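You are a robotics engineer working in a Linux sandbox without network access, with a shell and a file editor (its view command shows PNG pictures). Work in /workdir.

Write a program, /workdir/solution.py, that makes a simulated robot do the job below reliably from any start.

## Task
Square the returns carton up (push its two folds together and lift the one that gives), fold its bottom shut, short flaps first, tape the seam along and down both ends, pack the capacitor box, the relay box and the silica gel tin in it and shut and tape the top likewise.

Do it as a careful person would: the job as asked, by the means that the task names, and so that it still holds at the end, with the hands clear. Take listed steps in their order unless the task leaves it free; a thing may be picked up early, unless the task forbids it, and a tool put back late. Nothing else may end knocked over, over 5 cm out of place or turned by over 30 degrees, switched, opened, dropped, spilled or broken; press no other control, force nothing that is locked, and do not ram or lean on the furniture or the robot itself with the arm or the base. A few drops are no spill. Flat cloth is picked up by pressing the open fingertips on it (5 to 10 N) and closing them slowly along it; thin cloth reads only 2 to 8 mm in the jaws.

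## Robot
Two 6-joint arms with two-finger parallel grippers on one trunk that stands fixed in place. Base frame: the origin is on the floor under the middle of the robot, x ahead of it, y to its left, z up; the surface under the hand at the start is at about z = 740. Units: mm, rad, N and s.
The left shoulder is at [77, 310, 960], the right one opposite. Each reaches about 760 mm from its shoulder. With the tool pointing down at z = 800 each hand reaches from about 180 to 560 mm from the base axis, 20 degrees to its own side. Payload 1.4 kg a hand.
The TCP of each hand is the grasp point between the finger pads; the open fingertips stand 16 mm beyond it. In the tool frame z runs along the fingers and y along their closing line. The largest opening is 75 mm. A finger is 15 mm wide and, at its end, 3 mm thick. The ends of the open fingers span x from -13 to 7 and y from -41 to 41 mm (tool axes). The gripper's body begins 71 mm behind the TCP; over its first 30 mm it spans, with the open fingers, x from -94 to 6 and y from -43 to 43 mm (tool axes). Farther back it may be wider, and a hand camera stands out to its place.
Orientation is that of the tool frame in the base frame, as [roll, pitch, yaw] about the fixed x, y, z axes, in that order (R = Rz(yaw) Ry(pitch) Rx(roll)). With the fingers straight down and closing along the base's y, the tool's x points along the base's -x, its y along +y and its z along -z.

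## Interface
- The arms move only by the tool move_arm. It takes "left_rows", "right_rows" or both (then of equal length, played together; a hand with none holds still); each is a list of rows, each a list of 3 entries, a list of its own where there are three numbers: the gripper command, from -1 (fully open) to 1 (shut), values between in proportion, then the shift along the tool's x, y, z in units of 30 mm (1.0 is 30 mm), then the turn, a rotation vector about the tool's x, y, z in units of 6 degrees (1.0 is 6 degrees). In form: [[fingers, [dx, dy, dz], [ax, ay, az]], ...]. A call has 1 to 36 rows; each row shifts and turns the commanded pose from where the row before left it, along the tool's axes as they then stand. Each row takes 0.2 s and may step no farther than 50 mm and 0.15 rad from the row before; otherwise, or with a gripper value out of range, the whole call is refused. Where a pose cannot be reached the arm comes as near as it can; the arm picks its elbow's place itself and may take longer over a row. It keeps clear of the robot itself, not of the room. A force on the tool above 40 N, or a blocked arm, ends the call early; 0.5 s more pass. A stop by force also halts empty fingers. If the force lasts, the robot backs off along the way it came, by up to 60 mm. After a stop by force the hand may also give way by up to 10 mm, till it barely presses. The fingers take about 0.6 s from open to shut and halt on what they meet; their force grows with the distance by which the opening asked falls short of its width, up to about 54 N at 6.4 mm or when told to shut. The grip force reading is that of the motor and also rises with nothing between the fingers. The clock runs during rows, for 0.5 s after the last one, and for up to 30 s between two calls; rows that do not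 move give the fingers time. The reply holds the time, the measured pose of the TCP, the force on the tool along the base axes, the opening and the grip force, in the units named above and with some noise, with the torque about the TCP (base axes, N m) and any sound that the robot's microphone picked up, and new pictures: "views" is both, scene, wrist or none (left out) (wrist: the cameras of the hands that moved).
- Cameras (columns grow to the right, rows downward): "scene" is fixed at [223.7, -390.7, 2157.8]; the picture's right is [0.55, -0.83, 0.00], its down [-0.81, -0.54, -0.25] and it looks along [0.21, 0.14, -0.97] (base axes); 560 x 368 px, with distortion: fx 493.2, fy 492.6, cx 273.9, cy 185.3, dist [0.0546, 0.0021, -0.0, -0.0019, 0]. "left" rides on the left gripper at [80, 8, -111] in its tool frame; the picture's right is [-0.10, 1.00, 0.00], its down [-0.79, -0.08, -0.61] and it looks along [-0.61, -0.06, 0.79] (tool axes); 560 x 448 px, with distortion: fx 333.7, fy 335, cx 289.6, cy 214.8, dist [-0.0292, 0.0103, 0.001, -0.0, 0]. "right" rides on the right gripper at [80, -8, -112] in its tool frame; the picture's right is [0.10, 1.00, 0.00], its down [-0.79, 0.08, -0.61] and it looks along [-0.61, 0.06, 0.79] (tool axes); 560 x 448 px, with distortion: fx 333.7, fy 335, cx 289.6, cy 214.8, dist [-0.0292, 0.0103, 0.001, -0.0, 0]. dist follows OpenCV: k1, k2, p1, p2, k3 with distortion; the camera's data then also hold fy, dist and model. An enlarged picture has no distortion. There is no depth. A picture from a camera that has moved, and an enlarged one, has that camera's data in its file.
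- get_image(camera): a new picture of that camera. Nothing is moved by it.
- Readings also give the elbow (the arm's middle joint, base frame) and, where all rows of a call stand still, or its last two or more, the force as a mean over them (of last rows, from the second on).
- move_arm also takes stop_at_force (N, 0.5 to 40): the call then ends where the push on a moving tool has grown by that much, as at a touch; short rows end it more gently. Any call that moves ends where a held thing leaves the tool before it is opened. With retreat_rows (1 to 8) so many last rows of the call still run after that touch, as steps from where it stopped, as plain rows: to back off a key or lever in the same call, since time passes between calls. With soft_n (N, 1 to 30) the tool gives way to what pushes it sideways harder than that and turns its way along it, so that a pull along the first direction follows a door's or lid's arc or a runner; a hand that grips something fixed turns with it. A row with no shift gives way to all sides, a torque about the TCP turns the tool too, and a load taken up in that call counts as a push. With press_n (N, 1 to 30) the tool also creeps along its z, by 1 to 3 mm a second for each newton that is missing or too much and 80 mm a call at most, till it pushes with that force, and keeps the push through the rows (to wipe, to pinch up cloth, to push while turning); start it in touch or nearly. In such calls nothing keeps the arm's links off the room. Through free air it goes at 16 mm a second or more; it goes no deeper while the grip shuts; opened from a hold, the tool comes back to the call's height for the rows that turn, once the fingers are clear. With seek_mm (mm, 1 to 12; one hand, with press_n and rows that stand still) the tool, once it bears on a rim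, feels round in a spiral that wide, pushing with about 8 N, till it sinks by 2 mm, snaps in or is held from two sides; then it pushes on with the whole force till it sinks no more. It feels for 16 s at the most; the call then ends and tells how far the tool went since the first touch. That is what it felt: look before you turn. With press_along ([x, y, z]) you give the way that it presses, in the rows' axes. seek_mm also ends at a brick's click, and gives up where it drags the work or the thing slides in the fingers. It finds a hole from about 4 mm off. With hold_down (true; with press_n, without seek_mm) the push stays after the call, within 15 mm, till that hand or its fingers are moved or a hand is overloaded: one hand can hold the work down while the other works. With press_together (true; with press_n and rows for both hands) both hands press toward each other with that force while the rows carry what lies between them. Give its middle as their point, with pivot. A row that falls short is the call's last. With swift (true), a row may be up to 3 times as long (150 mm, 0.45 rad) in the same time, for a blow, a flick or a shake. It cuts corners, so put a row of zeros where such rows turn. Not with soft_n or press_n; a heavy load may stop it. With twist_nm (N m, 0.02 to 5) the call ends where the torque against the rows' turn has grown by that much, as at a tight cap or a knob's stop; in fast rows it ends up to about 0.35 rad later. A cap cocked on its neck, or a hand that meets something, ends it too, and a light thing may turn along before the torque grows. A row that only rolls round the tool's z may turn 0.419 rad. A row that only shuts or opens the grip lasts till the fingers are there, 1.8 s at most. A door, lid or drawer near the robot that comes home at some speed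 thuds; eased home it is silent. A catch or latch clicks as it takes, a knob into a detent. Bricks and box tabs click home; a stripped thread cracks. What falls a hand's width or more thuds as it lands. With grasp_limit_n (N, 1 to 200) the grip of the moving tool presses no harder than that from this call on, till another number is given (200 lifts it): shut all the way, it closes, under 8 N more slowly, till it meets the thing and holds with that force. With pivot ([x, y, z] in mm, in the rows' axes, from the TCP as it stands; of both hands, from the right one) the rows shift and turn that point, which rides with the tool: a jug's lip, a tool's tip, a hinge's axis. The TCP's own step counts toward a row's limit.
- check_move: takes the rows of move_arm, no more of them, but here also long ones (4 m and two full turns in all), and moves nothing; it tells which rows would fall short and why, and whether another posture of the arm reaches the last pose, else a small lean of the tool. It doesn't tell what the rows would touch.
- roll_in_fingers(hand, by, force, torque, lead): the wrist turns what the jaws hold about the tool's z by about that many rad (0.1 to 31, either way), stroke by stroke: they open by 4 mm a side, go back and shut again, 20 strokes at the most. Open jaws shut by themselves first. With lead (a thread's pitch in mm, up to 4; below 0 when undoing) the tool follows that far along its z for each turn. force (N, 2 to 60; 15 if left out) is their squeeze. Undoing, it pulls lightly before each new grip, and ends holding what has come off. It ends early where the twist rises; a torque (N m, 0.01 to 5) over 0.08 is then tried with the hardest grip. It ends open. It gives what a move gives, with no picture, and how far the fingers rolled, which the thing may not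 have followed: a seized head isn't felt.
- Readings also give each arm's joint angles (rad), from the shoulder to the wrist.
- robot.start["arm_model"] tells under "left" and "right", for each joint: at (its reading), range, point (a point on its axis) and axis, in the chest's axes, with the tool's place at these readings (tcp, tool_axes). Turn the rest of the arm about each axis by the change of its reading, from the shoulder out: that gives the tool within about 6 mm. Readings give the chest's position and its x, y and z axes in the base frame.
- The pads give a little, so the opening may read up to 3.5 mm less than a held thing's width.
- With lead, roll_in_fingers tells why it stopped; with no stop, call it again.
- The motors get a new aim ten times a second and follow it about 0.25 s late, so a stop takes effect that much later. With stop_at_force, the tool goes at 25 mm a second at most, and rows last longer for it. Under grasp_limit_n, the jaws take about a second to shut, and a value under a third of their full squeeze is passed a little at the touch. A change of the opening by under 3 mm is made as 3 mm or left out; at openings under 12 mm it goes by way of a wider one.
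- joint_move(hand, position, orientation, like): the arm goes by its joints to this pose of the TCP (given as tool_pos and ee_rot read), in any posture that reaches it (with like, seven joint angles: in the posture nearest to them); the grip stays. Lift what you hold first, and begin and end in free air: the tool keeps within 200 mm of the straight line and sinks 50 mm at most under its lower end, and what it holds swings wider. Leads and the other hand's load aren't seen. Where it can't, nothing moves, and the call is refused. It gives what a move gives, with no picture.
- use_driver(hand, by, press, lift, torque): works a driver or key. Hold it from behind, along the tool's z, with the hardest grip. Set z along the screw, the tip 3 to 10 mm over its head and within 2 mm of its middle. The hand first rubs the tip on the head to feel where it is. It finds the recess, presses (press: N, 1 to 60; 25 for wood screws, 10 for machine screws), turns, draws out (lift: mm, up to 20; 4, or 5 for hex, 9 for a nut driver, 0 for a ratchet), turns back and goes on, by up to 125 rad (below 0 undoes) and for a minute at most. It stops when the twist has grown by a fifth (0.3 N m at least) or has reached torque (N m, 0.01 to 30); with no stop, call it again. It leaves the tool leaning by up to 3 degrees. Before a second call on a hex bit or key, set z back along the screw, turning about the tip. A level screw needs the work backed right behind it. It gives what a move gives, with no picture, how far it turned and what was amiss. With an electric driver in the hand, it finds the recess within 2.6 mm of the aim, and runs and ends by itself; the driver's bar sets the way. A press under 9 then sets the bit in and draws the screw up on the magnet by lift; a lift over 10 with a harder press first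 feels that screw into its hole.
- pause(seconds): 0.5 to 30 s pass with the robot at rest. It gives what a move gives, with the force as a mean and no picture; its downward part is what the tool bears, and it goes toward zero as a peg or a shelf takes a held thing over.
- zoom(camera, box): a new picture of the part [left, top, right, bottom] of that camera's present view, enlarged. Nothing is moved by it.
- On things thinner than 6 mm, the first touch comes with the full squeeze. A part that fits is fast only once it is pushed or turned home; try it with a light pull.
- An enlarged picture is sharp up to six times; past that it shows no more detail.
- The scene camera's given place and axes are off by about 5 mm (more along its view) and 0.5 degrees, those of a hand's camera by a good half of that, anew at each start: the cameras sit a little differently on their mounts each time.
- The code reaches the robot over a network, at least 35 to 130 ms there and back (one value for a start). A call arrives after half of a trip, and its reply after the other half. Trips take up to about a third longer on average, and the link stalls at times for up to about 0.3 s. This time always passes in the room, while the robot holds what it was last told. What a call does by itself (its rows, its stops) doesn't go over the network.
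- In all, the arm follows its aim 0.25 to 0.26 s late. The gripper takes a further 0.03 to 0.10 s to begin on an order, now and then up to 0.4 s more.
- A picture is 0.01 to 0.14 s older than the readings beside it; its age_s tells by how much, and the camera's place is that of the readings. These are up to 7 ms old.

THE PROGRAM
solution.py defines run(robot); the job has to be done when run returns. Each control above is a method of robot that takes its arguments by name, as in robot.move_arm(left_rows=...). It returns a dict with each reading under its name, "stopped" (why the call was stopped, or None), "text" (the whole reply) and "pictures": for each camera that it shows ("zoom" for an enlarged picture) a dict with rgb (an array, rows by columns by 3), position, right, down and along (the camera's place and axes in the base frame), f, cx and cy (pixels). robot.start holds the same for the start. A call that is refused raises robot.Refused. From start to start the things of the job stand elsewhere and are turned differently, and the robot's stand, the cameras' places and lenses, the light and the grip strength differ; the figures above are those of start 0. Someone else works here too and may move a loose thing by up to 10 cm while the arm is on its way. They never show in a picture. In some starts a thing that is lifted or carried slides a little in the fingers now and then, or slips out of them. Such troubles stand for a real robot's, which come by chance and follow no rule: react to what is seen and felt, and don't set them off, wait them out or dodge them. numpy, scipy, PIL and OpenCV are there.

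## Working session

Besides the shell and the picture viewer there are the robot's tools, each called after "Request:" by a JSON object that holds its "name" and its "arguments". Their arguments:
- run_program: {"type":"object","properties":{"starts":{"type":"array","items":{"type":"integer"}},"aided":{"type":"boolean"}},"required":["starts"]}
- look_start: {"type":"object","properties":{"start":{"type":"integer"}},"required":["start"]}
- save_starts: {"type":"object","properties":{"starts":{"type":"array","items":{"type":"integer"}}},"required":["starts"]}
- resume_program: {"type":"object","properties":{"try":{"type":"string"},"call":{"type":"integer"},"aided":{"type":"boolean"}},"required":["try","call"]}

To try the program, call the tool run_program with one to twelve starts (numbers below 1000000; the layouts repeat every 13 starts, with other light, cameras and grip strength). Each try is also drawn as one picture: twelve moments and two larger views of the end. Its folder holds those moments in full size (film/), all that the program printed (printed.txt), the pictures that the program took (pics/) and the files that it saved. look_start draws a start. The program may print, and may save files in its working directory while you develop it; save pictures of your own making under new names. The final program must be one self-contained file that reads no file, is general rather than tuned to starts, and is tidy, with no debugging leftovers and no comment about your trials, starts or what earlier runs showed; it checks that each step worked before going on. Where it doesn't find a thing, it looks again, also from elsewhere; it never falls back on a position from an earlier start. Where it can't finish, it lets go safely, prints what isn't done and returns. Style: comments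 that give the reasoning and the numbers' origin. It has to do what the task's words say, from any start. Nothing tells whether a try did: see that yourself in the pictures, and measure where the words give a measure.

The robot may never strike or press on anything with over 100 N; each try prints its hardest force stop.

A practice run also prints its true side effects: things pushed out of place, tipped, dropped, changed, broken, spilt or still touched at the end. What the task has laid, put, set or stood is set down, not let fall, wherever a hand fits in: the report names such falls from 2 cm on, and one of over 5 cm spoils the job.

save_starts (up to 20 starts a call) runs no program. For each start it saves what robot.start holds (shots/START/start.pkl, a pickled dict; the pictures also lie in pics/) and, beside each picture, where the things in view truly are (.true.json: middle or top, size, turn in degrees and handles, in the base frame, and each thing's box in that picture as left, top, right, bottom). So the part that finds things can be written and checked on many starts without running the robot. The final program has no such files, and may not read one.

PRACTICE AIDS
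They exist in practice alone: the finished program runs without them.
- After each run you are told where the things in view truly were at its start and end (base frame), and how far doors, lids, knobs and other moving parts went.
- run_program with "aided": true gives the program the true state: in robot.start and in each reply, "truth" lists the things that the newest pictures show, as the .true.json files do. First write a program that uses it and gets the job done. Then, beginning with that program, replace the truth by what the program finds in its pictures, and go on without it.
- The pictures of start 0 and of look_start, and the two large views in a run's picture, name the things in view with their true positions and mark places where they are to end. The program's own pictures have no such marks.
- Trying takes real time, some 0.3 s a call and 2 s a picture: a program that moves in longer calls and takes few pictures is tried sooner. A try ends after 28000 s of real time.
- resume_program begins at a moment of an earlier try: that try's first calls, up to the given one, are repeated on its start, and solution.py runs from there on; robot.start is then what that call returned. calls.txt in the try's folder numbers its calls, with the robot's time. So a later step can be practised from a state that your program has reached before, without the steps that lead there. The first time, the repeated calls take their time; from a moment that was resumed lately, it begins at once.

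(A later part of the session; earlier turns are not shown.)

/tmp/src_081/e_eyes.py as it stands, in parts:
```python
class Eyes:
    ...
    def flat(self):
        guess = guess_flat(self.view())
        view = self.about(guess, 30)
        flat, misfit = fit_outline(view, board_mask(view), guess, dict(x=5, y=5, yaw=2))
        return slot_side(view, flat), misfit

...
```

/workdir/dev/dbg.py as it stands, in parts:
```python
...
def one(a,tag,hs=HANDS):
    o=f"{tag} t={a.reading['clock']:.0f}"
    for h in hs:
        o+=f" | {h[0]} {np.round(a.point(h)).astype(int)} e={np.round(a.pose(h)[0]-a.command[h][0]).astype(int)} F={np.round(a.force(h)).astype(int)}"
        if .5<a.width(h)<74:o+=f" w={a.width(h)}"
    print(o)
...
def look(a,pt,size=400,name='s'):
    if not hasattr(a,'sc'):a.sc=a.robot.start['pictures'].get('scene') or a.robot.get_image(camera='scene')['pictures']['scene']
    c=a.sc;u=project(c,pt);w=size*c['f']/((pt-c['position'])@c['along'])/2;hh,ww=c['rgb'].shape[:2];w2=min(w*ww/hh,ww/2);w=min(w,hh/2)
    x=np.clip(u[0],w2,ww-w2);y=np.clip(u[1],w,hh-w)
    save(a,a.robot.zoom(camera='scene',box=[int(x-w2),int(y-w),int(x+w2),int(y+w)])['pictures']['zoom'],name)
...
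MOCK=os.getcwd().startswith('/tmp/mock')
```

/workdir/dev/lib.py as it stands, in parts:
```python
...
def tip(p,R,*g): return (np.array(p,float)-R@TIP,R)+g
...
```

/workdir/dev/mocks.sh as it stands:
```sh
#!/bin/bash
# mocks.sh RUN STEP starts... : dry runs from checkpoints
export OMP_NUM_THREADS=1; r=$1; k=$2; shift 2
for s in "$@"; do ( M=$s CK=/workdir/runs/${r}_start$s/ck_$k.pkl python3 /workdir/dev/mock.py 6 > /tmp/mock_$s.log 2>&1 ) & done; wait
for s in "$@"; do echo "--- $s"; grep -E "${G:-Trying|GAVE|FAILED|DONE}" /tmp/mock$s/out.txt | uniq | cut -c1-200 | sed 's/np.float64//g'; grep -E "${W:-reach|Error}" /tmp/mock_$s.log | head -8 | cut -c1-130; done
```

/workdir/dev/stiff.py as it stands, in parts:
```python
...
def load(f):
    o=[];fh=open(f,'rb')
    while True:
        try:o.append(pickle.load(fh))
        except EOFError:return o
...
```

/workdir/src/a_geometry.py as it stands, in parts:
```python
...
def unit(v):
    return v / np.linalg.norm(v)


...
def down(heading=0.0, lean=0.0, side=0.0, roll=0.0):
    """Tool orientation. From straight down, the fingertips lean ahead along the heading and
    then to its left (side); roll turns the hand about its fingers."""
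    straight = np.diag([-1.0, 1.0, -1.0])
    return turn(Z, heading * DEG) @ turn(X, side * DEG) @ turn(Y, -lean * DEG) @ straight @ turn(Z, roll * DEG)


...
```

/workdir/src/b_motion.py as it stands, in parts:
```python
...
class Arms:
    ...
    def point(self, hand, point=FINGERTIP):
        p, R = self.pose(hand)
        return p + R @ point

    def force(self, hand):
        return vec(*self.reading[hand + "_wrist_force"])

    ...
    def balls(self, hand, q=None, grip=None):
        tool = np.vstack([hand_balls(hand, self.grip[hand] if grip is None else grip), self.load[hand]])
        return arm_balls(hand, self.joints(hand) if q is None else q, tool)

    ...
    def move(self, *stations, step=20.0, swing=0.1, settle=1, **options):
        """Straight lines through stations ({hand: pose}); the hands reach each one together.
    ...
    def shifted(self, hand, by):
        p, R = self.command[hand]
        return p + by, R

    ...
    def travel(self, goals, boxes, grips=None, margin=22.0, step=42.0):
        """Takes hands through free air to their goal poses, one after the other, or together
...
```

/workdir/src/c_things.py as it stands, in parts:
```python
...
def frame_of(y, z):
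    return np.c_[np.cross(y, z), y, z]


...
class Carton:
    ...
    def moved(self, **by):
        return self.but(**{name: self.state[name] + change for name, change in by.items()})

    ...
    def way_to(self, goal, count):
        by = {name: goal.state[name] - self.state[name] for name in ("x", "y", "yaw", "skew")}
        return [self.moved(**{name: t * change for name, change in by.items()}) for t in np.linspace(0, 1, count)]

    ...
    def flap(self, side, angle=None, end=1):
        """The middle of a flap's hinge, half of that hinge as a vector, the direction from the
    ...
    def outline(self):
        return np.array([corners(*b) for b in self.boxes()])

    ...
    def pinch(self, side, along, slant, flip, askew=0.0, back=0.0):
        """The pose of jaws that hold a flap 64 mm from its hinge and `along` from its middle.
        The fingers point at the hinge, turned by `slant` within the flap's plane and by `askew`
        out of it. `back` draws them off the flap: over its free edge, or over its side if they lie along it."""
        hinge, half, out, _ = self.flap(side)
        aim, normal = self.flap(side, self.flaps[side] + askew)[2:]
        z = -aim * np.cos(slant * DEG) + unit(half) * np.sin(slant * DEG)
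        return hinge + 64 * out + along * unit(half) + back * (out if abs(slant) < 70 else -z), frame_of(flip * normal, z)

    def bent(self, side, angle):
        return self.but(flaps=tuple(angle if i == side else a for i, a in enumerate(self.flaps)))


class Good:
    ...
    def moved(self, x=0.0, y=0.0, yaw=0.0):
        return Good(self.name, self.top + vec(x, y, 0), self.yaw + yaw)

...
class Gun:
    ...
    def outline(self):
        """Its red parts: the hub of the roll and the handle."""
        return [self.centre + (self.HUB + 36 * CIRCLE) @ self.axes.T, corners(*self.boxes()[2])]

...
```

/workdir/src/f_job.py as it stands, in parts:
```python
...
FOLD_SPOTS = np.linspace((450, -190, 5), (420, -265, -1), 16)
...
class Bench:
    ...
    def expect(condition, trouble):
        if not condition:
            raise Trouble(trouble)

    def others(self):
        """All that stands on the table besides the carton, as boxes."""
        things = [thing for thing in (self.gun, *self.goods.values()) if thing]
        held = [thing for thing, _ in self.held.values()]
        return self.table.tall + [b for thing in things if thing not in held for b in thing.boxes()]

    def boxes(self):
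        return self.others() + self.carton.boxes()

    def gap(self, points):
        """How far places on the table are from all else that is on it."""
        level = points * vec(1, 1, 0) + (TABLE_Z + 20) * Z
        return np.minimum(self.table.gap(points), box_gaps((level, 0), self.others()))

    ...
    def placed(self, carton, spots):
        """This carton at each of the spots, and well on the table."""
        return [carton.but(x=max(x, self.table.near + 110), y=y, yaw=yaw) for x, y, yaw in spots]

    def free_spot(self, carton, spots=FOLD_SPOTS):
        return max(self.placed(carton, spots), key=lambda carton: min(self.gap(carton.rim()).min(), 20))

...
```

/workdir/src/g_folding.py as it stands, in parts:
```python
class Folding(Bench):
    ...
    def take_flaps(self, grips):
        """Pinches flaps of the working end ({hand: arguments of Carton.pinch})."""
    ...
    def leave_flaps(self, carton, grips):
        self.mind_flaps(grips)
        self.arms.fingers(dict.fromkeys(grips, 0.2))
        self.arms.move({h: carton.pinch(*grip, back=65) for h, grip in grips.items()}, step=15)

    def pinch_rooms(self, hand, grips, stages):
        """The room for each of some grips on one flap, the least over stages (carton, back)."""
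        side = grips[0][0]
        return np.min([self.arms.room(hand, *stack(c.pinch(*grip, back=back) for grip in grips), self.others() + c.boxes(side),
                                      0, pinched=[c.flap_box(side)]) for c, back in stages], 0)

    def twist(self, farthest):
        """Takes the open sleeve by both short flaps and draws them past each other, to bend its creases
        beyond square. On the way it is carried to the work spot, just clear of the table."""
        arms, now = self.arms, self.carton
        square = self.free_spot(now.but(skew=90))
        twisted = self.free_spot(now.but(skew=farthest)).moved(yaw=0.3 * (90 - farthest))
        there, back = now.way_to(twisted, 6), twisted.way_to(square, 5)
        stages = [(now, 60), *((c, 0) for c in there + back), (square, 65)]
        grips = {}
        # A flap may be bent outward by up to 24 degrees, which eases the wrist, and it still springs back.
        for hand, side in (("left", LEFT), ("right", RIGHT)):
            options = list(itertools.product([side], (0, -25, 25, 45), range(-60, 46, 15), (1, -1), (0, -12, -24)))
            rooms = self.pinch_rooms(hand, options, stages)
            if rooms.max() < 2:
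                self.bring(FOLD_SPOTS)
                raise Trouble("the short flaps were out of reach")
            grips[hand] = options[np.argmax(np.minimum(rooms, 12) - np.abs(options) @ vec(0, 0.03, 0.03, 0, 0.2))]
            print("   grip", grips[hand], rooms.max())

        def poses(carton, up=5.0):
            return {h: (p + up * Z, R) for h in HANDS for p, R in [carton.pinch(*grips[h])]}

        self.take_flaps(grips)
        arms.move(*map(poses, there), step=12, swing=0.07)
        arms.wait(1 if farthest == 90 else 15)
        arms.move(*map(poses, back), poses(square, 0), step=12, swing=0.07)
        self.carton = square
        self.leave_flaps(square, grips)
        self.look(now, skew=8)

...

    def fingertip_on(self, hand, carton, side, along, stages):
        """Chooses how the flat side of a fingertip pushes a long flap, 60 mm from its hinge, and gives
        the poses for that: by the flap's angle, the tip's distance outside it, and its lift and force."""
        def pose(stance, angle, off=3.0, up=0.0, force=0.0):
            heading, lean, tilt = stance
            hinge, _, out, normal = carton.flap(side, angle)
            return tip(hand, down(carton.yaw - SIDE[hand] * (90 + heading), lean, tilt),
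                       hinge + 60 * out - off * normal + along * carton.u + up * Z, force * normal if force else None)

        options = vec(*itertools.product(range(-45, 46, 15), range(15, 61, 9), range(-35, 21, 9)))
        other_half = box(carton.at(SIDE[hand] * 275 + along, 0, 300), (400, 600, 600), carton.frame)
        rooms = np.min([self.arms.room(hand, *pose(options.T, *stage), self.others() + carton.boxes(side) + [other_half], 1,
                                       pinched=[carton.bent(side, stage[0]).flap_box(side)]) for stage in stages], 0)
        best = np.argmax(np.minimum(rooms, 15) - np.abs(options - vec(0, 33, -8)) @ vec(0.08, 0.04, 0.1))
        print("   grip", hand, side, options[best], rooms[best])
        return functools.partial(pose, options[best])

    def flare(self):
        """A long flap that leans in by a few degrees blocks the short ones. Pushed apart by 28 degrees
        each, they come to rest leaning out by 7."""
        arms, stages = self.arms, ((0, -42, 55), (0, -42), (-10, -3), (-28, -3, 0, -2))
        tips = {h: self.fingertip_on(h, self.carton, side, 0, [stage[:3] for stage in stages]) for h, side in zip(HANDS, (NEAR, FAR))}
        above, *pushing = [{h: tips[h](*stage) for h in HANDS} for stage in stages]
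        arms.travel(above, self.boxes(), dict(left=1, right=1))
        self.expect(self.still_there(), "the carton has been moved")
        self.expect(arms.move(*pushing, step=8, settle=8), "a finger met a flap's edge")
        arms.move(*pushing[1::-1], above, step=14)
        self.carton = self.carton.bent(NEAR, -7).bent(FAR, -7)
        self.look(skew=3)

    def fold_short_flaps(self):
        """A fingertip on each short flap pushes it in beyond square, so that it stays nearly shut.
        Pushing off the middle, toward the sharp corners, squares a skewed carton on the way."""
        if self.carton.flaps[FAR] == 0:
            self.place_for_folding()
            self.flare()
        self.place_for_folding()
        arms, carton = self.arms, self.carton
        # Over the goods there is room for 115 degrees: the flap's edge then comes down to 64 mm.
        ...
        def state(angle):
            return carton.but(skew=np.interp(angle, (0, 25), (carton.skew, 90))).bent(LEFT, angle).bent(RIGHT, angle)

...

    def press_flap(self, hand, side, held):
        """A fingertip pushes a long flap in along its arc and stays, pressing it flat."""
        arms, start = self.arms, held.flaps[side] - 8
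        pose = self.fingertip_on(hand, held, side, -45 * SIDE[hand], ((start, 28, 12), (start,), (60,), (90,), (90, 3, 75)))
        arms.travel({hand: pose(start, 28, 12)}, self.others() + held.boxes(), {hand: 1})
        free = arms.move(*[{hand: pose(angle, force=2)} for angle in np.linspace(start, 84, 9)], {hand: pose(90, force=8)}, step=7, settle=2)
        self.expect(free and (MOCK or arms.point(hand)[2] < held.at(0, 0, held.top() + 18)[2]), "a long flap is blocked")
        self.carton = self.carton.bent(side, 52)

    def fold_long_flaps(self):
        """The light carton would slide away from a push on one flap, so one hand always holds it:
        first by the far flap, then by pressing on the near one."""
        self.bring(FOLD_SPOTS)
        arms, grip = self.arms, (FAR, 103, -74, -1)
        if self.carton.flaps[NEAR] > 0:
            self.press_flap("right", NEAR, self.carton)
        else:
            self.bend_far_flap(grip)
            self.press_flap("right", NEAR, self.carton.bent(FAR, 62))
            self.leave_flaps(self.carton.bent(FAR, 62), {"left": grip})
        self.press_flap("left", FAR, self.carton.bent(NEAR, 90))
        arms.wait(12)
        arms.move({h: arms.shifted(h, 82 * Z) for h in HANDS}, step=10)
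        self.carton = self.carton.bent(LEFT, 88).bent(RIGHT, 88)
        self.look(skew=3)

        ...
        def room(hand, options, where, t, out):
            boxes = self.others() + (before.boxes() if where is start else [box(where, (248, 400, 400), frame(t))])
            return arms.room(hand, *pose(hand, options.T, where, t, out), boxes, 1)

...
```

```bash
cd /workdir; cat > /tmp/e4.py <<'EOF'
import sys; sys.path.insert(0,'dev'); from sub import *
f='g_folding.py'
cut(f,'    def fingertip_on(','    def fold_short_flaps(','''    def fingertip_on(self, hand, carton, side, along, stages):
        """Chooses how the flat side of a fingertip pushes a long flap, 60 mm from its hinge, and gives
        the poses for that: by the flap's angle, the tip's distance outside it, its lift and its force."""
        def pose(stance, angle, off, up=0.0, force=0.0):
            heading, lean, tilt = stance
            hinge, _, out, normal = carton.flap(side, angle)
            return tip(hand, down(carton.yaw - SIDE[hand] * (90 + heading), lean, tilt),
                       hinge + 60 * out - off * normal + along * carton.u + up * Z, force * normal if force else None)

        options = vec(*itertools.product(range(-30, 31, 15), range(15, 79, 9), range(-35, 21, 9)))
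        rooms = np.min([self.arms.room(hand, *pose(options.T, *stage), self.others() + carton.bent(side, stage[0]).boxes(), 1,
                                       self.arms.balls(OTHER[hand])) for stage in stages], 0)
        best = np.argmax(np.minimum(rooms, 12) - np.abs(options - vec(0, 33, -8)) @ vec(0.08, 0.04, 0.1))
        print("   grip", hand, side, options[best], rooms[best])
        return functools.partial(pose, options[best])

    def flare(self):
        """A long flap that leans in by a few degrees blocks the short ones. The left hand takes the near
        one and a right fingertip pushes the far one. Bent out by 28 degrees, they rest at 7."""
        arms, carton, grip = self.arms, self.carton, (NEAR, -103, 74, 1)

        def poses(angle, *where):
            return {"left": carton.bent(NEAR, angle).pinch(*grip), "right": pose(angle, *where)}

        self.take_flaps({"left": grip})
        pose = self.fingertip_on("right", carton, FAR, -15, ((0, -40, 55), (0, -40), (0, -13), (-28, -13)))
        arms.travel({"right": pose(0, -40, 55)}, self.boxes(), {"right": 1})
        self.expect(arms.move(poses(0, -40), poses(0, -3), poses(-14, -3, 0, -2), poses(-28, -3, 0, -3), step=8, settle=8),
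                    "a finger met a flap's edge")
        arms.move(poses(-7, -3), poses(-7, -40), poses(-7, -40, 55), step=12)
        self.carton = carton.bent(NEAR, -7).bent(FAR, -7)
        self.leave_flaps(self.carton, {"left": grip})
        self.look(skew=3)

''')
cut(f,'    def press_flap(','    def fold_long_flaps(','''    def press_flap(self, hand, side, held):
        """A fingertip pushes a long flap in along its arc and stays, pressing it flat. Of the far flap,
        the left hand reaches only the corner."""
        arms, start = self.arms, held.flaps[side] - 4
        pose = self.fingertip_on(hand, held, side, 45 if hand == "right" else -96, ((start, 24), (start, 13), (60, 13), (90, 13), (90, 13, 65)))
        arms.travel({hand: pose(start, 24)}, self.others() + held.boxes(), {hand: 1})
        way = [pose(angle, 3, force=2) for angle in np.linspace(start, 84, 9)] + [pose(90, 3, force=8)]
        free = arms.move(*[{hand: pose} for pose in way], step=7, settle=2)
        self.expect(free and (MOCK or abs(arms.point(hand)[2] - TABLE_Z - held.top()) < 20), "a long flap does not go flat")
        self.carton = self.carton.bent(side, 52)

''')
sub(f,"arms.shifted(h, 82 * Z)","arms.shifted(h, 80 * Z)")
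EOF
python3 /tmp/e4.py; cat > /tmp/t6.py <<'EOF'
import sys,os;sys.path.insert(0,'/workdir/dev')
from dbg import *
for st in sys.argv[1:]:
    job=pickle.load(open(f'/workdir/runs/081_start{st}/ck_2.pkl','rb'))[0]
    self=job;arms=job.arms;lying=job.carton;print(st,{k:np.round(v) for k,v in job.carton.state.items() if np.isscalar(v)}, job.table.near)
    upright = self.free_spot(lying.but(pitch=90, skew=max(lying.skew, 70)))
    edge = lying.but(pitch=45).outline()[..., 2].argmin()
    start, end = (c.outline().reshape(-1, 3)[edge] for c in (lying, upright))
    way = []
    for pitch in (0, 12, 24, 36, 48, 58, 68, 78, 87):
        t = min(pitch / 58, 1)
        c = lying.moved(pitch=pitch, yaw=t * (upright.yaw - lying.yaw), skew=t * (upright.skew - lying.skew))
        x, y, _ = start + t * (end - start) - c.outline().reshape(-1, 3)[edge]
        way.append(c.moved(x=x, y=y).bent(FAR, np.interp(pitch, (0, 12, 75, 87), (-15,-5,7,19))))
    stages = [(c, 0) for c in way[::2]] + [(way[0], 60), (way[-1], 65)]
    grips = list(itertools.product([FAR], range(-90, 91, 30), range(-75, 76, 15), (1, -1)))
    for hand in HANDS:
        R=np.array([self.pinch_rooms(hand, grips, [s]) for s in stages])
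        for sel in (slice(None),slice(0,5)):
            for k in np.argsort(-R[sel].min(0))[:2]:print('  ',hand,grips[k],R[:,k].round())
EOF
export OMP_NUM_THREADS=1; python3 /tmp/t6.py 68 69 72 75 | sed 's/np.float64//g'
```

```text
68 {'x': (452.0), 'y': (-262.0), 'yaw': (9.0), 'pitch': np.int64(0), 'skew': (71.0)} 284.0
   left (2, 60, -60, -1) [11. 11. 11. 11.  8. 59. 16.]
   left (2, 30, -60, -1) [11. 11. 11. 11. 11. 37.  7.]
   left (2, 30, -60, -1) [11. 11. 11. 11. 11. 37.  7.]
   left (2, 60, -60, -1) [11. 11. 11. 11.  8. 59. 16.]
   right (2, -60, 0, -1) [12. 16. 18. 16.  8. 10. 30.]
   right (2, -30, 15, -1) [14. 12. 11. 10. -1. 13. 31.]
   right (2, -60, 0, -1) [12. 16. 18. 16.  8. 10. 30.]
   right (2, 30, 15, -1) [ 3.  9. 20. 20. 20. -3. 34.]
69 {'x': (395.0), 'y': (-296.0), 'yaw': (10.0), 'pitch': np.int64(0), 'skew': (70.0)} 228.0
   left (2, 60, -60, -1) [11. 11. 11. 11.  8. 35.  9.]
   left (2, 30, -60, -1) [11. 11. 11. 11.  5. 31. -1.]
   left (2, 60, -60, -1) [11. 11. 11. 11.  8. 35.  9.]
   left (2, 30, -60, -1) [11. 11. 11. 11.  5. 31. -1.]
   right (2, -60, 15, -1) [12. 10.  9.  8. -1.  0. 28.]
   right (2, -90, 0, -1) [ 7.  4.  2.  1. -2. 12. 32.]
   right (2, -60, 0, -1) [ 20.  13.  18.  15.   7. -10.  34.]
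   right (2, 30, 15, -1) [  8.  -0.  20.  20.  20. -40.  40.]
72 {'x': (462.0), 'y': (-224.0), 'yaw': (6.0), 'pitch': np.int64(0), 'skew': (66.0)} 176.0
   left (2, 60, -60, -1) [11. 11. 11. 11.  8. 57. 16.]
   left (2, 30, -60, -1) [11. 11. 11. 11. 11. 37.  7.]
   left (2, 30, -60, -1) [11. 11. 11. 11. 11. 37.  7.]
   left (2, 60, -60, -1) [11. 11. 11. 11.  8. 57. 16.]
   right (2, 90, 0, 1) [ 7.  8.  8.  8.  7.  1. 15.]
   right (2, 30, -15, 1) [ 8. 12. 10.  9.  6.  0. 17.]
   right (2, 90, 0, 1) [ 7.  8.  8.  8.  7.  1. 15.]
   right (2, 30, -15, 1) [ 8. 12. 10.  9.  6.  0. 17.]
75 {'x': (397.0), 'y': (-141.0), 'yaw': (-5.0), 'pitch': np.int64(0), 'skew': (79.0)} 284.0
   left (2, 30, -60, -1) [11. 11. 11. 11. 11. 33. 10.]
   left (2, 60, -60, -1) [11. 11. 11. 11.  1. 28. 19.]
   left (2, 30, -60, -1) [11. 11. 11. 11. 11. 33. 10.]
   left (2, 60, -45, -1) [25. 26. 26. 23.  5. 46. -3.]
   right (2, 60, 15, 1) [30. 29. 41. 41. 35. 29. 24.]
   right (2, 30, 0, 1) [29. 36. 35. 33. 24. 23. 21.]
   right (2, 60, 15, 1) [30. 29. 41. 41. 35. 29. 24.]
   right (2, 0, 0, 1) [31. 28. 43. 43. 35.  5. 25.]
```

```bash
cd /workdir; cat > /tmp/e5.py <<'EOF'
import sys; sys.path.insert(0,'dev'); from sub import *
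cut('c_things.py','        z = -aim * np.cos(slant','    def bent(','''        sideways = unit(half) * np.sin(slant * DEG)
        z = sideways - aim * np.cos(slant * DEG)
        away = out - 0.6 * sideways if abs(slant) < 70 else -z
        return hinge + 64 * out + along * unit(half) + back * away, frame_of(flip * normal, z)

''')
EOF
python3 /tmp/e5.py; time G='Trying|GAVE|FAILED|DONE|grip (l|r)|Error' dev/mocks.sh 081 2 68 69 72 | cut -c1-150
```

```text
--- 68
   grip right (2, -60, 0, -1) 7.557249599491147 [ 450. -190.  876.]
   grip right 2 [  0.  33. -26.] 14.715363124277534
   grip right 0 [  0.  24. -26.] 12.422843878726784
   grip left 2 [ 0. 69. -8.] 12.536113966687925
   grip right 2 [  0.  24. -17.] 13.308830105070804
   grip right 0 [  0.  24. -26.] 12.422843878726876
   grip left 2 [ 0. 60. -8.] 11.737123254428212
DONE
--- 69
   grip left (2, 60, -60, -1) 8.396068525051298 [ 438. -220.  876.]
Trying to square it up: the short flaps were out of reach.
GAVE UP square it up
--- 72
   grip left (2, 30, -60, -1) 10.928203230275571 [ 450. -190.  876.]
   grip right 2 [  0.  33. -26.] 14.715363124277534
   grip right 0 [  0.  24. -26.] 12.422843878726784
   grip left 2 [ 0. 69. -8.] 12.536113966687925
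   grip right 2 [  0.  24. -17.] 13.308830105070804
   grip right 0 [  0.  24. -26.] 12.422843878726876
   grip left 2 [ 0. 60. -8.] 11.737123254428212
DONE
real	1m8.040s
user	2m9.970s
sys	0m2.448s
```

```bash
cd /workdir; cat > /tmp/t7.py <<'EOF'
import sys,os;sys.path.insert(0,'/workdir/dev')
from dbg import *
for st in sys.argv[1:]:
    job=pickle.load(open(f'/workdir/runs/081_start{st}/ck_2.pkl','rb'))[0]
    self=job;arms=job.arms
    now=self.free_spot(job.carton.but(pitch=90,skew=70));farthest=131
    square = self.free_spot(now.but(skew=90))
    twisted = self.free_spot(now.but(skew=farthest)).moved(yaw=0.3 * (90 - farthest))
    print(st,[(round(c.x),round(c.y),round(c.yaw),round(self.gap(c.rim()).min())) for c in (now,twisted,square)])
    there, back = now.way_to(twisted, 6), twisted.way_to(square, 5)
    stages = [(now, 60), *((c, 0) for c in there + back), (square, 65)]
    for hand, side in (("left", LEFT), ("right", RIGHT)):
        grips = list(itertools.product([side], (0, -25, 25, 45), range(-60, 46, 15), (1, -1), (0, -12, -24)))
        R=np.array([self.pinch_rooms(hand, grips, [s]) for s in stages])
        for k in np.argsort(-R.min(0))[:2]:print('  ',hand,grips[k],R[:,k].round())
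EOF
export OMP_NUM_THREADS=1; python3 /tmp/t7.py 69 68 | sed 's/np.float64//g'
```

```text
69 [(438, -220, 3, 23), (420, -265, -13, 16), (428, -245, 1, 23)]
   left (3, -25, -60, -1, -24) [42.  8.  8.  7.  7.  5. -2. -2.  4.  6.  7.  7. 35.]
   left (3, -25, -45, -1, -24) [27. 13. 12. 12. 11.  9. -3. -3.  6. 11. 11. 12. 16.]
   right (1, 0, 30, 1, -12) [51. 35. 35. 35. 36. 36. 33. 33. 36. 36. 35. 35. 43.]
   right (1, 0, 45, 1, -24) [61. 27. 27. 27. 27. 27. 27. 27. 27. 27. 27. 27. 63.]
68 [(450, -190, 5, 53), (448, -195, -8, 54), (450, -190, 5, 64)]
   left (3, 0, -45, -1, -24) [42. 27. 27. 27. 27. 27. 15. 15. 25. 27. 27. 27. 34.]
   left (3, 25, -45, -1, -24) [50. 20. 22. 23. 24. 24. 14. 14. 24. 24. 24. 23. 39.]
   right (1, 0, 30, 1, -12) [47. 35. 35. 35. 36. 36. 33. 33. 36. 36. 35. 35. 39.]
   right (1, 0, 45, 1, -24) [61. 27. 27. 27. 27. 27. 27. 27. 27. 27. 27. 27. 63.]
```

```bash
cd /workdir; cat > /tmp/e6.py <<'EOF'
import sys; sys.path.insert(0,'dev'); from sub import *
sub('f_job.py','''    def free_spot(self, carton, spots=FOLD_SPOTS):
        return max(self.placed(carton, spots), key=lambda carton: min(self.gap(carton.rim()).min(), 20))''','''    def free_spot(self, carton, spots=FOLD_SPOTS, enough=20):
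        return max(self.placed(carton, spots), key=lambda carton: min(self.gap(carton.rim()).min(), enough))''')
sub('g_folding.py','''twisted = self.free_spot(now.but(skew=farthest)).moved(yaw=0.3 * (90 - farthest))''','''twisted = self.free_spot(now.but(skew=farthest), FOLD_SPOTS + vec(0, 0, 0.3 * (90 - farthest)), 4)''')
sub('g_folding.py','if rooms.max() < 2:','if rooms.max() < -2:')
sub('/tmp/t7.py','twisted = self.free_spot(now.but(skew=farthest)).moved(yaw=0.3 * (90 - farthest))','twisted = self.free_spot(now.but(skew=farthest), FOLD_SPOTS + vec(0, 0, 0.3 * (90 - farthest)), 4)')
EOF
python3 /tmp/e6.py; export OMP_NUM_THREADS=1; python3 /tmp/t7.py 69 | sed 's/np.float64//g';  G='Trying|GAVE|FAILED|DONE|grip (l|r)|Error' dev/mocks.sh 081 2 69 77| cut -c1-150; cp -r src /tmp/src_082
```

```text
69 [(438, -220, 3, 23), (426, -250, -12, 5), (428, -245, 1, 23)]
   left (3, -25, -60, -1, -24) [42.  8.  8.  7.  7.  5.  1.  1.  4.  6.  7.  7. 35.]
   left (3, -25, -45, -1, -24) [27. 13. 12. 12. 11. 11.  1.  1. 10. 11. 11. 12. 16.]
   right (1, 0, 30, 1, -12) [51. 35. 35. 35. 36. 36. 33. 33. 36. 36. 35. 35. 43.]
   right (1, 0, 45, 1, -24) [61. 27. 27. 27. 27. 27. 27. 27. 27. 27. 27. 27. 63.]
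--- 69
   grip left (2, 60, -60, -1) 8.396068525051298 [ 438. -220.  876.]
   grip right 2 [  0.  24. -17.] 13.308830105070935
   grip right 0 [  0.  24. -26.] 12.42284387872676
   grip left 2 [ 0. 78. -8.] 12.372333758164224
   grip right 2 [ 0. 15. -8.] 11.636708102764231
   grip right 0 [  0.  24. -26.] 12.422843878726813
   grip left 2 [ 0. 78. -8.] 12.372333758164217
DONE
WARN reach left -0.0 [-55.8  53.1  33.6  64.8  42.7 -83.4]   after   take_flaps:118 t=1
WARN reach left -0.0 [-55.8  53.1  33.6  64.8  42.7 -83.4]   after   twist:158 t=152 | 
--- 77
   grip right (2, 0, -15, 1) 19.636690842345473 [ 450. -190.  876.]
   grip right 2 [  0.  33. -26.] 14.715363124277534
   grip right 0 [  0.  24. -26.] 12.422843878726784
   grip left 2 [ 0. 69. -8.] 12.536113966687925
   grip right 2 [  0.  24. -17.] 13.308830105070804
   grip right 0 [  0.  24. -26.] 12.422843878726876
   grip left 2 [ 0. 60. -8.] 11.737123254428212
DONE
WARN reach left 0.01 [ -7.8  70.3  36.4  32.1  16.9 -47.9]   after   take_good:57 t=445
```

Request:
{"name": "run_program", "arguments": {"starts": [76,78,79,80,81,82,83,84,85,86,87,90], "aided": true}}

```text
start 76: the program ran to its end; ended at 148 s after 106 calls; force stops 0; side effects: none; picture: runs/082_start76/film.png
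truly, at the start (base frame, mm): returns carton middle [520.0, -140.0, 742.0], turned -90.0 degrees; capacitor box middle [646.0, 77.0, 769.0], turned -45.0 degrees; returns carton inside top [475.0, -140.0, 828.0], turned -90.0 degrees; relay box middle [532.0, 140.0, 766.0], turned -90.0 degrees; silica gel tin middle [417.0, 123.0, 771.0], turned 75.0 degrees; returns carton left bottom flap middle [430.0, -105.0, 749.0], turned to 0.0 degrees (shut 90.0, open 0.0); returns carton front bottom flap middle [426.0, -140.0, 742.0], turned to 0.0 degrees (shut 90.0, open 0.0); returns board middle [530.0, 140.0, 744.0], turned -90.0 degrees; returns carton back bottom flap middle [426.0, -310.0, 752.0], turned to 0.0 degrees (shut 90.0, open 0.0); returns carton left wall middle [520.0, -105.0, 749.0], turned to 2.0 degrees (shut 90.0, open 0.0); returns carton back wall middle [520.0, -310.0, 752.0], turned to 178.0 degrees (shut 90.0, open 0.0); returns carton left top flap middle [610.0, -105.0, 749.0], turned to 0.0 degrees (shut 90.0, open 0.0); returns carton front top flap middle [614.0, -140.0, 742.0], turned to 0.0 degrees (shut 90.0, open 0.0); returns carton back top flap middle [614.0, -310.0, 752.0], turned to 0.0 degrees (shut 90.0, open 0.0)
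truly, at the end (base frame, mm): returns carton middle [449.0, -174.0, 742.0], turned -87.0 degrees; capacitor box middle [646.0, 77.0, 769.0], turned -45.0 degrees; returns carton inside top [404.0, -176.0, 828.0], turned -87.0 degrees; relay box middle [532.0, 140.0, 766.0], turned -90.0 degrees; silica gel tin middle [417.0, 123.0, 771.0], turned 75.0 degrees; red tape gun middle [540.0, -580.0, 769.0], turned 0.0 degrees; returns carton right wall middle [456.0, -332.0, 820.0], turned to 64.6 degrees (shut 90.0, open 0.0); returns carton right top flap middle [546.0, -328.0, 820.0], turned to -0.1 degrees (shut 90.0, open 0.0); returns carton right bottom flap middle [366.0, -336.0, 820.0], turned to -0.1 degrees (shut 90.0, open 0.0); returns carton back wall middle [452.0, -246.0, 899.0], turned to 115.4 degrees (shut 90.0, open 0.0); returns carton back top flap middle [546.0, -242.0, 900.0], turned to -0.8 degrees (shut 90.0, open 0.0); returns carton back bottom flap middle [358.0, -251.0, 899.0], turned to 0.4 degrees (shut 90.0, open 0.0); returns board middle [530.0, 140.0, 744.0], turned -90.0 degrees; returns carton left bottom flap middle [355.0, -93.0, 821.0], turned to 0.3 degrees (shut 90.0, open 0.0); returns carton left wall middle [445.0, -89.0, 821.0], turned to 64.6 degrees (shut 90.0, open 0.0); returns carton left top flap middle [535.0, -86.0, 821.0], turned to 1.4 degrees (shut 90.0, open 0.0)
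truly, parts that move: returns carton left bottom flap turns from 90 (shut) to 0 (open) degrees: 0 at the start, 0 to 0.4 on the way, 0.3 at the end; returns carton front bottom flap turns from 90 (shut) to 0 (open) degrees: 0 at the start, 0 to 0.1 on the way, 0.1 at the end; returns carton back bottom flap turns from 90 (shut) to 0 (open) degrees: 0 at the start, 0 to 0.4 on the way, 0.4 at the end; returns carton left wall turns from 90 (shut) to 0 (open) degrees: 2 at the start, 2 to 119.9 on the way, 64.6 at the end; returns carton back wall turns from 90 (shut) to 0 (open) degrees: 178 at the start, 60.1 to 178 on the way, 115.4 at the end; returns carton left top flap turns from 90 (shut) to 0 (open) degrees: 0 at the start, 0 to 5.2 on the way, 1.4 at the end; returns carton front top flap turns from 90 (shut) to 0 (open) degrees: 0 at the start, 0 to 0 on the way, 0 at the end; returns carton back top flap turns from 90 (shut) to 0 (open) degrees: 0 at the start, -0.8 to 0.5 on the way, -0.8 at the end

start 78: the program ran to its end; ended at 209 s after 128 calls; force stops 0; side effects: none; picture: runs/082_start78/film.png
truly, at the start (base frame, mm): capacitor box middle [608.0, 157.0, 769.0], turned 88.0 degrees; returns carton inside top [480.0, -129.0, 828.0], turned -115.0 degrees; relay box middle [476.0, 171.0, 766.0], turned -70.0 degrees; silica gel tin middle [333.0, 102.0, 767.0], turned -41.0 degrees; returns board middle [474.0, 170.0, 744.0], turned -70.0 degrees; returns carton front bottom flap middle [435.0, -108.0, 742.0], turned to 0.0 degrees (shut 90.0, open 0.0); returns carton back bottom flap middle [364.0, -262.0, 752.0], turned to 0.0 degrees (shut 90.0, open 0.0); returns carton left bottom flap middle [453.0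, -78.0, 749.0], turned to 0.0 degrees (shut 90.0, open 0.0); returns carton back wall middle [449.0, -302.0, 752.0], turned to 178.0 degrees (shut 90.0, open 0.0); returns carton left wall middle [535.0, -116.0, 749.0], turned to 2.0 degrees (shut 90.0, open 0.0); returns carton front top flap middle [605.0, -187.0, 742.0], turned to 0.0 degrees (shut 90.0, open 0.0); returns carton left top flap middle [617.0, -154.0, 749.0], turned to 0.0 degrees (shut 90.0, open 0.0); returns carton back top flap middle [534.0, -341.0, 752.0], turned to 0.0 degrees (shut 90.0, open 0.0)
truly, at the end (base frame, mm): capacitor box middle [608.0, 157.0, 769.0], turned 88.0 degrees; relay box middle [476.0, 171.0, 766.0], turned -70.0 degrees; silica gel tin middle [333.0, 102.0, 767.0], turned -41.0 degrees; returns carton back bottom flap middle [271.0, -301.0, 899.0], turned to 0.0 degrees (shut 90.0, open 0.0); returns carton left bottom flap middle [266.0, -143.0, 821.0], turned to 0.3 degrees (shut 90.0, open 0.0); returns carton back wall middle [365.0, -295.0, 899.0], turned to 115.9 degrees (shut 90.0, open 0.0); red tape gun middle [473.0, -597.0, 769.0], turned -4.0 degrees; returns carton right bottom flap middle [280.0, -385.0, 819.0], turned to -0.0 degrees (shut 90.0, open 0.0); returns carton front bottom flap middle [267.0, -227.0, 742.0], turned to 0.0 degrees (shut 90.0, open 0.0); returns carton left wall middle [356.0, -137.0, 821.0], turned to 64.1 degrees (shut 90.0, open 0.0); returns carton right wall middle [370.0, -380.0, 819.0], turned to 64.1 degrees (shut 90.0, open 0.0); returns carton right top flap middle [460.0, -375.0, 819.0], turned to -0.1 degrees (shut 90.0, open 0.0); returns carton back top flap middle [459.0, -290.0, 898.0], turned to 0.2 degrees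 (shut 90.0, open 0.0); returns carton left top flap middle [445.0, -132.0, 821.0], turned to 0.8 degrees (shut 90.0, open 0.0); returns carton front top flap middle [454.0, -216.0, 742.0], turned to 0.6 degrees (shut 90.0, open 0.0)
truly, parts that move: returns carton front bottom flap turns from 90 (shut) to 0 (open) degrees: 0 at the start, 0 to 0 on the way, 0 at the end; returns carton back bottom flap turns from 90 (shut) to 0 (open) degrees: 0 at the start, 0 to 0 on the way, 0 at the end; returns carton left bottom flap turns from 90 (shut) to 0 (open) degrees: 0 at the start, 0 to 0.4 on the way, 0.3 at the end; returns carton back wall turns from 90 (shut) to 0 (open) degrees: 178 at the start, 60.4 to 178 on the way, 115.9 at the end; returns carton left wall turns from 90 (shut) to 0 (open) degrees: 2 at the start, 2 to 119.6 on the way, 64.1 at the end; returns carton front top flap turns from 90 (shut) to 0 (open) degrees: 0 at the start, 0 to 0.6 on the way, 0.6 at the end; returns carton left top flap turns from 90 (shut) to 0 (open) degrees: 0 at the start, 0 to 0.8 on the way, 0.8 at the end; returns carton back top flap turns from 90 (shut) to 0 (open) degrees: 0 at the start, 0 to 0.5 on the way, 0.2 at the end

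start 79: the program ran to its end; ended at 354 s after 177 calls; force stops 0; side effects: none; picture: runs/082_start79/film.png
truly, at the start (base frame, mm): capacitor box middle [470.0, 149.0, 769.0], turned 34.0 degrees; returns carton inside top [374.0, -108.0, 828.0], turned -115.0 degrees; relay box middle [350.0, 190.0, 766.0], turned -103.0 degrees; silica gel tin middle [309.0, 97.0, 768.0], turned 163.0 degrees; returns carton front bottom flap middle [330.0, -87.0, 742.0], turned to 0.0 degrees (shut 90.0, open 0.0); returns carton left bottom flap middle [348.0, -57.0, 749.0], turned to 0.0 degrees (shut 90.0, open 0.0); returns carton back bottom flap middle [257.0, -240.0, 752.0], turned to 0.0 degrees (shut 90.0, open 0.0); returns carton left wall middle [429.0, -95.0, 749.0], turned to 2.0 degrees (shut 90.0, open 0.0); returns carton back wall middle [341.0, -281.0, 752.0], turned to 178.0 degrees (shut 90.0, open 0.0); returns board middle [348.0, 191.0, 744.0], turned -103.0 degrees; returns carton left top flap middle [511.0, -134.0, 749.0], turned to 0.0 degrees (shut 90.0, open 0.0); returns carton front top flap middle [499.0, -168.0, 742.0], turned to 0.0 degrees (shut 90.0, open 0.0); returns carton back top flap middle [426.0, -321.0, 752.0], turned to 0.0 degrees (shut 90.0, open 0.0)
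truly, at the end (base frame, mm): returns carton middle [296.0, -250.0, 876.0], turned -9.0 degrees; capacitor box middle [470.0, 149.0, 769.0], turned 34.0 degrees; returns carton inside top [310.0, -164.0, 920.0], turned -9.0 degrees; relay box middle [350.0, 190.0, 766.0], turned -103.0 degrees; silica gel tin middle [309.0, 97.0, 768.0], turned 163.0 degrees; returns carton front bottom flap middle [295.0, -258.0, 969.0], turned to -11.7 degrees (shut 90.0, open 0.0); returns carton left bottom flap middle [250.0, -184.0, 966.0], turned to 1.2 degrees (shut 90.0, open 0.0); returns carton left wall middle [249.0, -184.0, 876.0], turned to 40.5 degrees (shut 90.0, open 0.0); returns carton right bottom flap middle [488.0, -222.0, 966.0], turned to 1.4 degrees (shut 90.0, open 0.0); returns carton front top flap middle [296.0, -251.0, 783.0], turned to 0.7 degrees (shut 90.0, open 0.0); returns board middle [348.0, 191.0, 744.0], turned -103.0 degrees; returns carton back bottom flap middle [442.0, -157.0, 969.0], turned to 0.2 degrees (shut 90.0, open 0.0); returns carton right wall middle [489.0, -224.0, 876.0], turned to 40.5 degrees (shut 90.0, open 0.0); returns carton back wall middle [442.0, -158.0, 875.0], turned to 139.5 degrees (shut 90.0, open 0.0); red tape gun middle [379.0, -546.0, 769.0], turned -14.0 degrees; returns carton left top flap middle [249.0, -185.0, 786.0], turned to -0.0 degrees (shut 90.0, open 0.0)
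truly, parts that move: returns carton front bottom flap turns from 90 (shut) to 0 (open) degrees: 0 at the start, -29.7 to 0.2 on the way, -11.7 at the end; returns carton left bottom flap turns from 90 (shut) to 0 (open) degrees: 0 at the start, -22.3 to 1.2 on the way, 1.2 at the end; returns carton back bottom flap turns from 90 (shut) to 0 (open) degrees: 0 at the start, -10.9 to 15.7 on the way, 0.2 at the end; returns carton left wall turns from 90 (shut) to 0 (open) degrees: 2 at the start, 2 to 126.8 on the way, 40.5 at the end; returns carton back wall turns from 90 (shut) to 0 (open) degrees: 178 at the start, 53.2 to 178 on the way, 139.5 at the end; returns carton left top flap turns from 90 (shut) to 0 (open) degrees: 0 at the start, 0 to 0 on the way, -0 at the end; returns carton front top flap turns from 90 (shut) to 0 (open) degrees: 0 at the start, -1.2 to 6.8 on the way, 0.7 at the end; returns carton back top flap turns from 90 (shut) to 0 (open) degrees: 0 at the start, -24.2 to 1.6 on the way, -11.3 at the end

start 80: the program ran to its end; ended at 454 s after 225 calls; force stops 0; side effects: none; picture: runs/082_start80/film.png
truly, at the start (base frame, mm): returns carton middle [487.0, -145.0, 742.0], turned -102.0 degrees; capacitor box middle [422.0, 82.0, 767.0], turned -87.0 degrees; returns carton inside top [443.0, -137.0, 828.0], turned -102.0 degrees; relay box middle [549.0, 168.0, 766.0], turned -68.0 degrees; silica gel tin middle [411.0, 208.0, 770.0], turned -26.0 degrees; returns carton left bottom flap middle [406.0, -93.0, 749.0], turned to 0.0 degrees (shut 90.0, open 0.0); returns carton front bottom flap middle [395.0, -127.0, 742.0], turned to 0.0 degrees (shut 90.0, open 0.0); returns carton back bottom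 flap middle [361.0, -293.0, 752.0], turned to 0.0 degrees (shut 90.0, open 0.0); returns carton left wall middle [494.0, -111.0, 749.0], turned to 2.0 degrees (shut 90.0, open 0.0); returns carton back wall middle [453.0, -312.0, 752.0], turned to 178.0 degrees (shut 90.0, open 0.0); returns carton left top flap middle [582.0, -129.0, 749.0], turned to 0.0 degrees (shut 90.0, open 0.0); returns carton front top flap middle [579.0, -164.0, 742.0], turned to 0.0 degrees (shut 90.0, open 0.0); returns board middle [547.0, 168.0, 744.0], turned -68.0 degrees
truly, at the end (base frame, mm): returns carton middle [351.0, -243.0, 876.0], turned -72.0 degrees; capacitor box middle [422.0, 82.0, 767.0], turned -87.0 degrees; returns carton inside top [434.0, -215.0, 921.0], turned -72.0 degrees; relay box middle [549.0, 168.0, 766.0], turned -68.0 degrees; silica gel tin middle [411.0, 208.0, 770.0], turned -26.0 degrees; returns carton right bottom flap middle [474.0, -338.0, 966.0], turned to -1.3 degrees (shut 90.0, open 0.0); returns carton front bottom flap middle [352.0, -243.0, 970.0], turned to 0.6 degrees (shut 90.0, open 0.0); returns carton right wall middle [474.0, -337.0, 876.0], turned to 86.0 degrees (shut 90.0, open 0.0); returns carton back bottom flap middle [517.0, -200.0, 970.0], turned to 3.1 degrees (shut 90.0, open 0.0); returns carton right top flap middle [474.0, -337.0, 787.0], turned to -0.0 degrees (shut 90.0, open 0.0); returns carton back wall middle [519.0, -199.0, 876.0], turned to 94.0 degrees (shut 90.0, open 0.0); returns carton front top flap middle [352.0, -243.0, 783.0], turned to 1.0 degrees (shut 90.0, open 0.0); returns carton left bottom flap middle [396.0, -102.0, 966.0], turned to -4.7 degrees (shut 90.0, open 0.0); returns board middle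 [547.0, 168.0, 744.0], turned -68.0 degrees; returns carton left wall middle [397.0, -105.0, 876.0], turned to 86.0 degrees (shut 90.0, open 0.0); returns carton back top flap middle [519.0, -200.0, 783.0], turned to 1.3 degrees (shut 90.0, open 0.0)
truly, parts that move: returns carton left bottom flap turns from 90 (shut) to 0 (open) degrees: 0 at the start, -17.4 to 0.4 on the way, -4.7 at the end; returns carton front bottom flap turns from 90 (shut) to 0 (open) degrees: 0 at the start, -0.1 to 0.6 on the way, 0.6 at the end; returns carton back bottom flap turns from 90 (shut) to 0 (open) degrees: 0 at the start, -9.5 to 17.5 on the way, 3.1 at the end; returns carton left wall turns from 90 (shut) to 0 (open) degrees: 2 at the start, 2 to 129.7 on the way, 86 at the end; returns carton back wall turns from 90 (shut) to 0 (open) degrees: 178 at the start, 50.3 to 178 on the way, 94 at the end; returns carton left top flap turns from 90 (shut) to 0 (open) degrees: 0 at the start, -1.8 to 0 on the way, -1.2 at the end; returns carton front top flap turns from 90 (shut) to 0 (open) degrees: 0 at the start, 0 to 10 on the way, 1 at the end; returns carton back top flap turns from 90 (shut) to 0 (open) degrees: 0 at the start, 0 to 4.6 on the way, 1.3 at the end

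start 81: the program ran to its end; ended at 448 s after 225 calls; force stops 0; side effects: none; picture: runs/082_start81/film.png
truly, at the start (base frame, mm): returns carton middle [476.0, -154.0, 742.0], turned -54.0 degrees; capacitor box middle [585.0, 170.0, 769.0], turned 16.0 degrees; returns carton inside top [440.0, -180.0, 828.0], turned -54.0 degrees; relay box middle [505.0, 101.0, 766.0], turned -76.0 degrees; silica gel tin middle [374.0, 95.0, 771.0], turned 38.0 degrees; returns carton left bottom flap middle [383.0, -178.0, 749.0], turned to 0.0 degrees (shut 90.0, open 0.0); returns carton front bottom flap middle [400.0, -209.0, 742.0], turned to 0.0 degrees (shut 90.0, open 0.0); returns carton left wall middle [456.0, -126.0, 749.0], turned to 2.0 degrees (shut 90.0, open 0.0); returns carton back bottom flap middle [500.0, -347.0, 752.0], turned to 0.0 degrees (shut 90.0, open 0.0); returns carton left top flap middle [529.0, -73.0, 749.0], turned to 0.0 degrees (shut 90.0, open 0.0); returns carton front top flap middle [552.0, -99.0, 742.0], turned to 0.0 degrees (shut 90.0, open 0.0); returns carton back wall middle [576.0, -292.0, 752.0], turned to 178.0 degrees (shut 90.0, open 0.0); returns carton back top flap middle [652.0, -237.0, 752.0], turned to 0.0 degrees (shut 90.0, open 0.0); returns board middle [503.0, 101.0, 744.0], turned -76.0 degrees
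truly, at the end (base frame, mm): returns carton middle [371.0, -247.0, 876.0], turned -80.0 degrees; capacitor box middle [585.0, 170.0, 769.0], turned 16.0 degrees; returns carton inside top [456.0, -232.0, 921.0], turned -80.0 degrees; relay box middle [505.0, 101.0, 766.0], turned -76.0 degrees; silica gel tin middle [374.0, 95.0, 771.0], turned 38.0 degrees; returns carton right bottom flap middle [478.0, -355.0, 966.0], turned to 0.9 degrees (shut 90.0, open 0.0); returns carton front bottom flap middle [371.0, -247.0, 970.0], turned to 0.2 degrees (shut 90.0, open 0.0); returns carton right wall middle [478.0, -356.0, 876.0], turned to 87.2 degrees (shut 90.0, open 0.0); returns carton back bottom flap middle [541.0, -225.0, 970.0], turned to 2.4 degrees (shut 90.0, open 0.0); returns carton right top flap middle [478.0, -356.0, 787.0], turned to 0.0 degrees (shut 90.0, open 0.0); returns carton back wall middle [543.0, -225.0, 876.0], turned to 92.8 degrees (shut 90.0, open 0.0); returns carton front top flap middle [371.0, -247.0, 783.0], turned to 0.8 degrees (shut 90.0, open 0.0); returns carton left bottom flap middle [435.0, -113.0, 966.0], turned to -4.4 degrees (shut 90.0, open 0.0); returns carton left wall middle [436.0, -116.0, 876.0], turned to 87.2 degrees (shut 90.0, open 0.0); returns board middle [503.0, 101.0, 744.0], turned -76.0 degrees; returns carton back top flap middle [542.0, -225.0, 783.0], turned to 1.4 degrees (shut 90.0, open 0.0)
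truly, parts that move: returns carton left bottom flap turns from 90 (shut) to 0 (open) degrees: 0 at the start, -19.3 to 0 on the way, -4.4 at the end; returns carton front bottom flap turns from 90 (shut) to 0 (open) degrees: 0 at the start, 0 to 0.2 on the way, 0.2 at the end; returns carton left wall turns from 90 (shut) to 0 (open) degrees: 2 at the start, 2 to 126.1 on the way, 87.2 at the end; returns carton back bottom flap turns from 90 (shut) to 0 (open) degrees: 0 at the start, -8.9 to 17.2 on the way, 2.4 at the end; returns carton left top flap turns from 90 (shut) to 0 (open) degrees: 0 at the start, 0 to 0 on the way, -0 at the end; returns carton front top flap turns from 90 (shut) to 0 (open) degrees: 0 at the start, 0 to 5.9 on the way, 0.8 at the end; returns carton back wall turns from 90 (shut) to 0 (open) degrees: 178 at the start, 53.9 to 178 on the way, 92.8 at the end; returns carton back top flap turns from 90 (shut) to 0 (open) degrees: 0 at the start, -0.2 to 3.4 on the way, 1.4 at the end

start 82: the program ran to its end; ended at 254 s after 128 calls; force stops 0; side effects: none; picture: runs/082_start82/film.png
truly, at the start (base frame, mm): returns carton middle [429.0, -274.0, 742.0], turned -98.0 degrees; capacitor box middle [499.0, -38.0, 769.0], turned -115.0 degrees; returns carton inside top [385.0, -268.0, 828.0], turned -98.0 degrees; relay box middle [448.0, 64.0, 766.0], turned -110.0 degrees; silica gel tin middle [293.0, 137.0, 763.0], turned 147.0 degrees; returns carton left bottom flap middle [345.0, -227.0, 749.0], turned to 0.0 degrees (shut 90.0, open 0.0); returns carton front bottom flap middle [336.0, -261.0, 742.0], turned to 0.0 degrees (shut 90.0, open 0.0); returns carton left wall middle [434.0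, -239.0, 749.0], turned to 2.0 degrees (shut 90.0, open 0.0); returns carton back bottom flap middle [312.0, -429.0, 752.0], turned to 0.0 degrees (shut 90.0, open 0.0); returns carton back wall middle [405.0, -442.0, 752.0], turned to 178.0 degrees (shut 90.0, open 0.0); returns carton left top flap middle [523.0, -252.0, 749.0], turned to 0.0 degrees (shut 90.0, open 0.0); returns carton front top flap middle [522.0, -288.0, 742.0], turned to 0.0 degrees (shut 90.0, open 0.0); returns carton back top flap middle [498.0, -456.0, 752.0], turned to 0.0 degrees (shut 90.0, open 0.0); returns board middle [446.0, 65.0, 744.0], turned -110.0 degrees
truly, at the end (base frame, mm): returns carton middle [392.0, -258.0, 742.0], turned -85.0 degrees; capacitor box middle [499.0, -38.0, 769.0], turned -115.0 degrees; relay box middle [448.0, 64.0, 766.0], turned -110.0 degrees; silica gel tin middle [293.0, 137.0, 763.0], turned 147.0 degrees; returns carton right bottom flap middle [314.0, -411.0, 824.0], turned to -0.0 degrees (shut 90.0, open 0.0); returns carton back bottom flap middle [302.0, -315.0, 908.0], turned to 0.0 degrees (shut 90.0, open 0.0); returns carton right wall middle [404.0, -404.0, 825.0], turned to 73.2 degrees (shut 90.0, open 0.0); returns carton back wall middle [396.0, -307.0, 908.0], turned to 106.8 degrees (shut 90.0, open 0.0); returns board middle [446.0, 65.0, 744.0], turned -110.0 degrees; returns carton right top flap middle [494.0, -396.0, 824.0], turned to -0.1 degrees (shut 90.0, open 0.0); returns carton front bottom flap middle [298.0, -266.0, 742.0], turned to 0.1 degrees (shut 90.0, open 0.0); returns carton back top flap middle [489.0, -299.0, 908.0], turned to 0.4 degrees (shut 90.0, open 0.0); red tape gun middle [442.0, -699.0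, 769.0], turned 9.0 degrees; returns carton left bottom flap middle [294.0, -169.0, 826.0], turned to 0.3 degrees (shut 90.0, open 0.0); returns carton left wall middle [383.0, -161.0, 826.0], turned to 73.2 degrees (shut 90.0, open 0.0); returns carton left top flap middle [473.0, -154.0, 825.0], turned to 1.3 degrees (shut 90.0, open 0.0)
truly, parts that move: returns carton left bottom flap turns from 90 (shut) to 0 (open) degrees: 0 at the start, 0 to 0.3 on the way, 0.3 at the end; returns carton front bottom flap turns from 90 (shut) to 0 (open) degrees: 0 at the start, 0 to 0.1 on the way, 0.1 at the end; returns carton left wall turns from 90 (shut) to 0 (open) degrees: 2 at the start, 2 to 125.4 on the way, 73.2 at the end; returns carton back bottom flap turns from 90 (shut) to 0 (open) degrees: 0 at the start, 0 to 0 on the way, 0 at the end; returns carton back wall turns from 90 (shut) to 0 (open) degrees: 178 at the start, 54.6 to 178 on the way, 106.8 at the end; returns carton left top flap turns from 90 (shut) to 0 (open) degrees: 0 at the start, 0 to 1.4 on the way, 1.3 at the end; returns carton front top flap turns from 90 (shut) to 0 (open) degrees: 0 at the start, 0 to 0.4 on the way, 0.4 at the end; returns carton back top flap turns from 90 (shut) to 0 (open) degrees: 0 at the start, 0 to 0.5 on the way, 0.4 at the end

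start 83: the program ran to its end; ended at 416 s after 199 calls; force stops 0; side effects: none; picture: runs/082_start83/film.png
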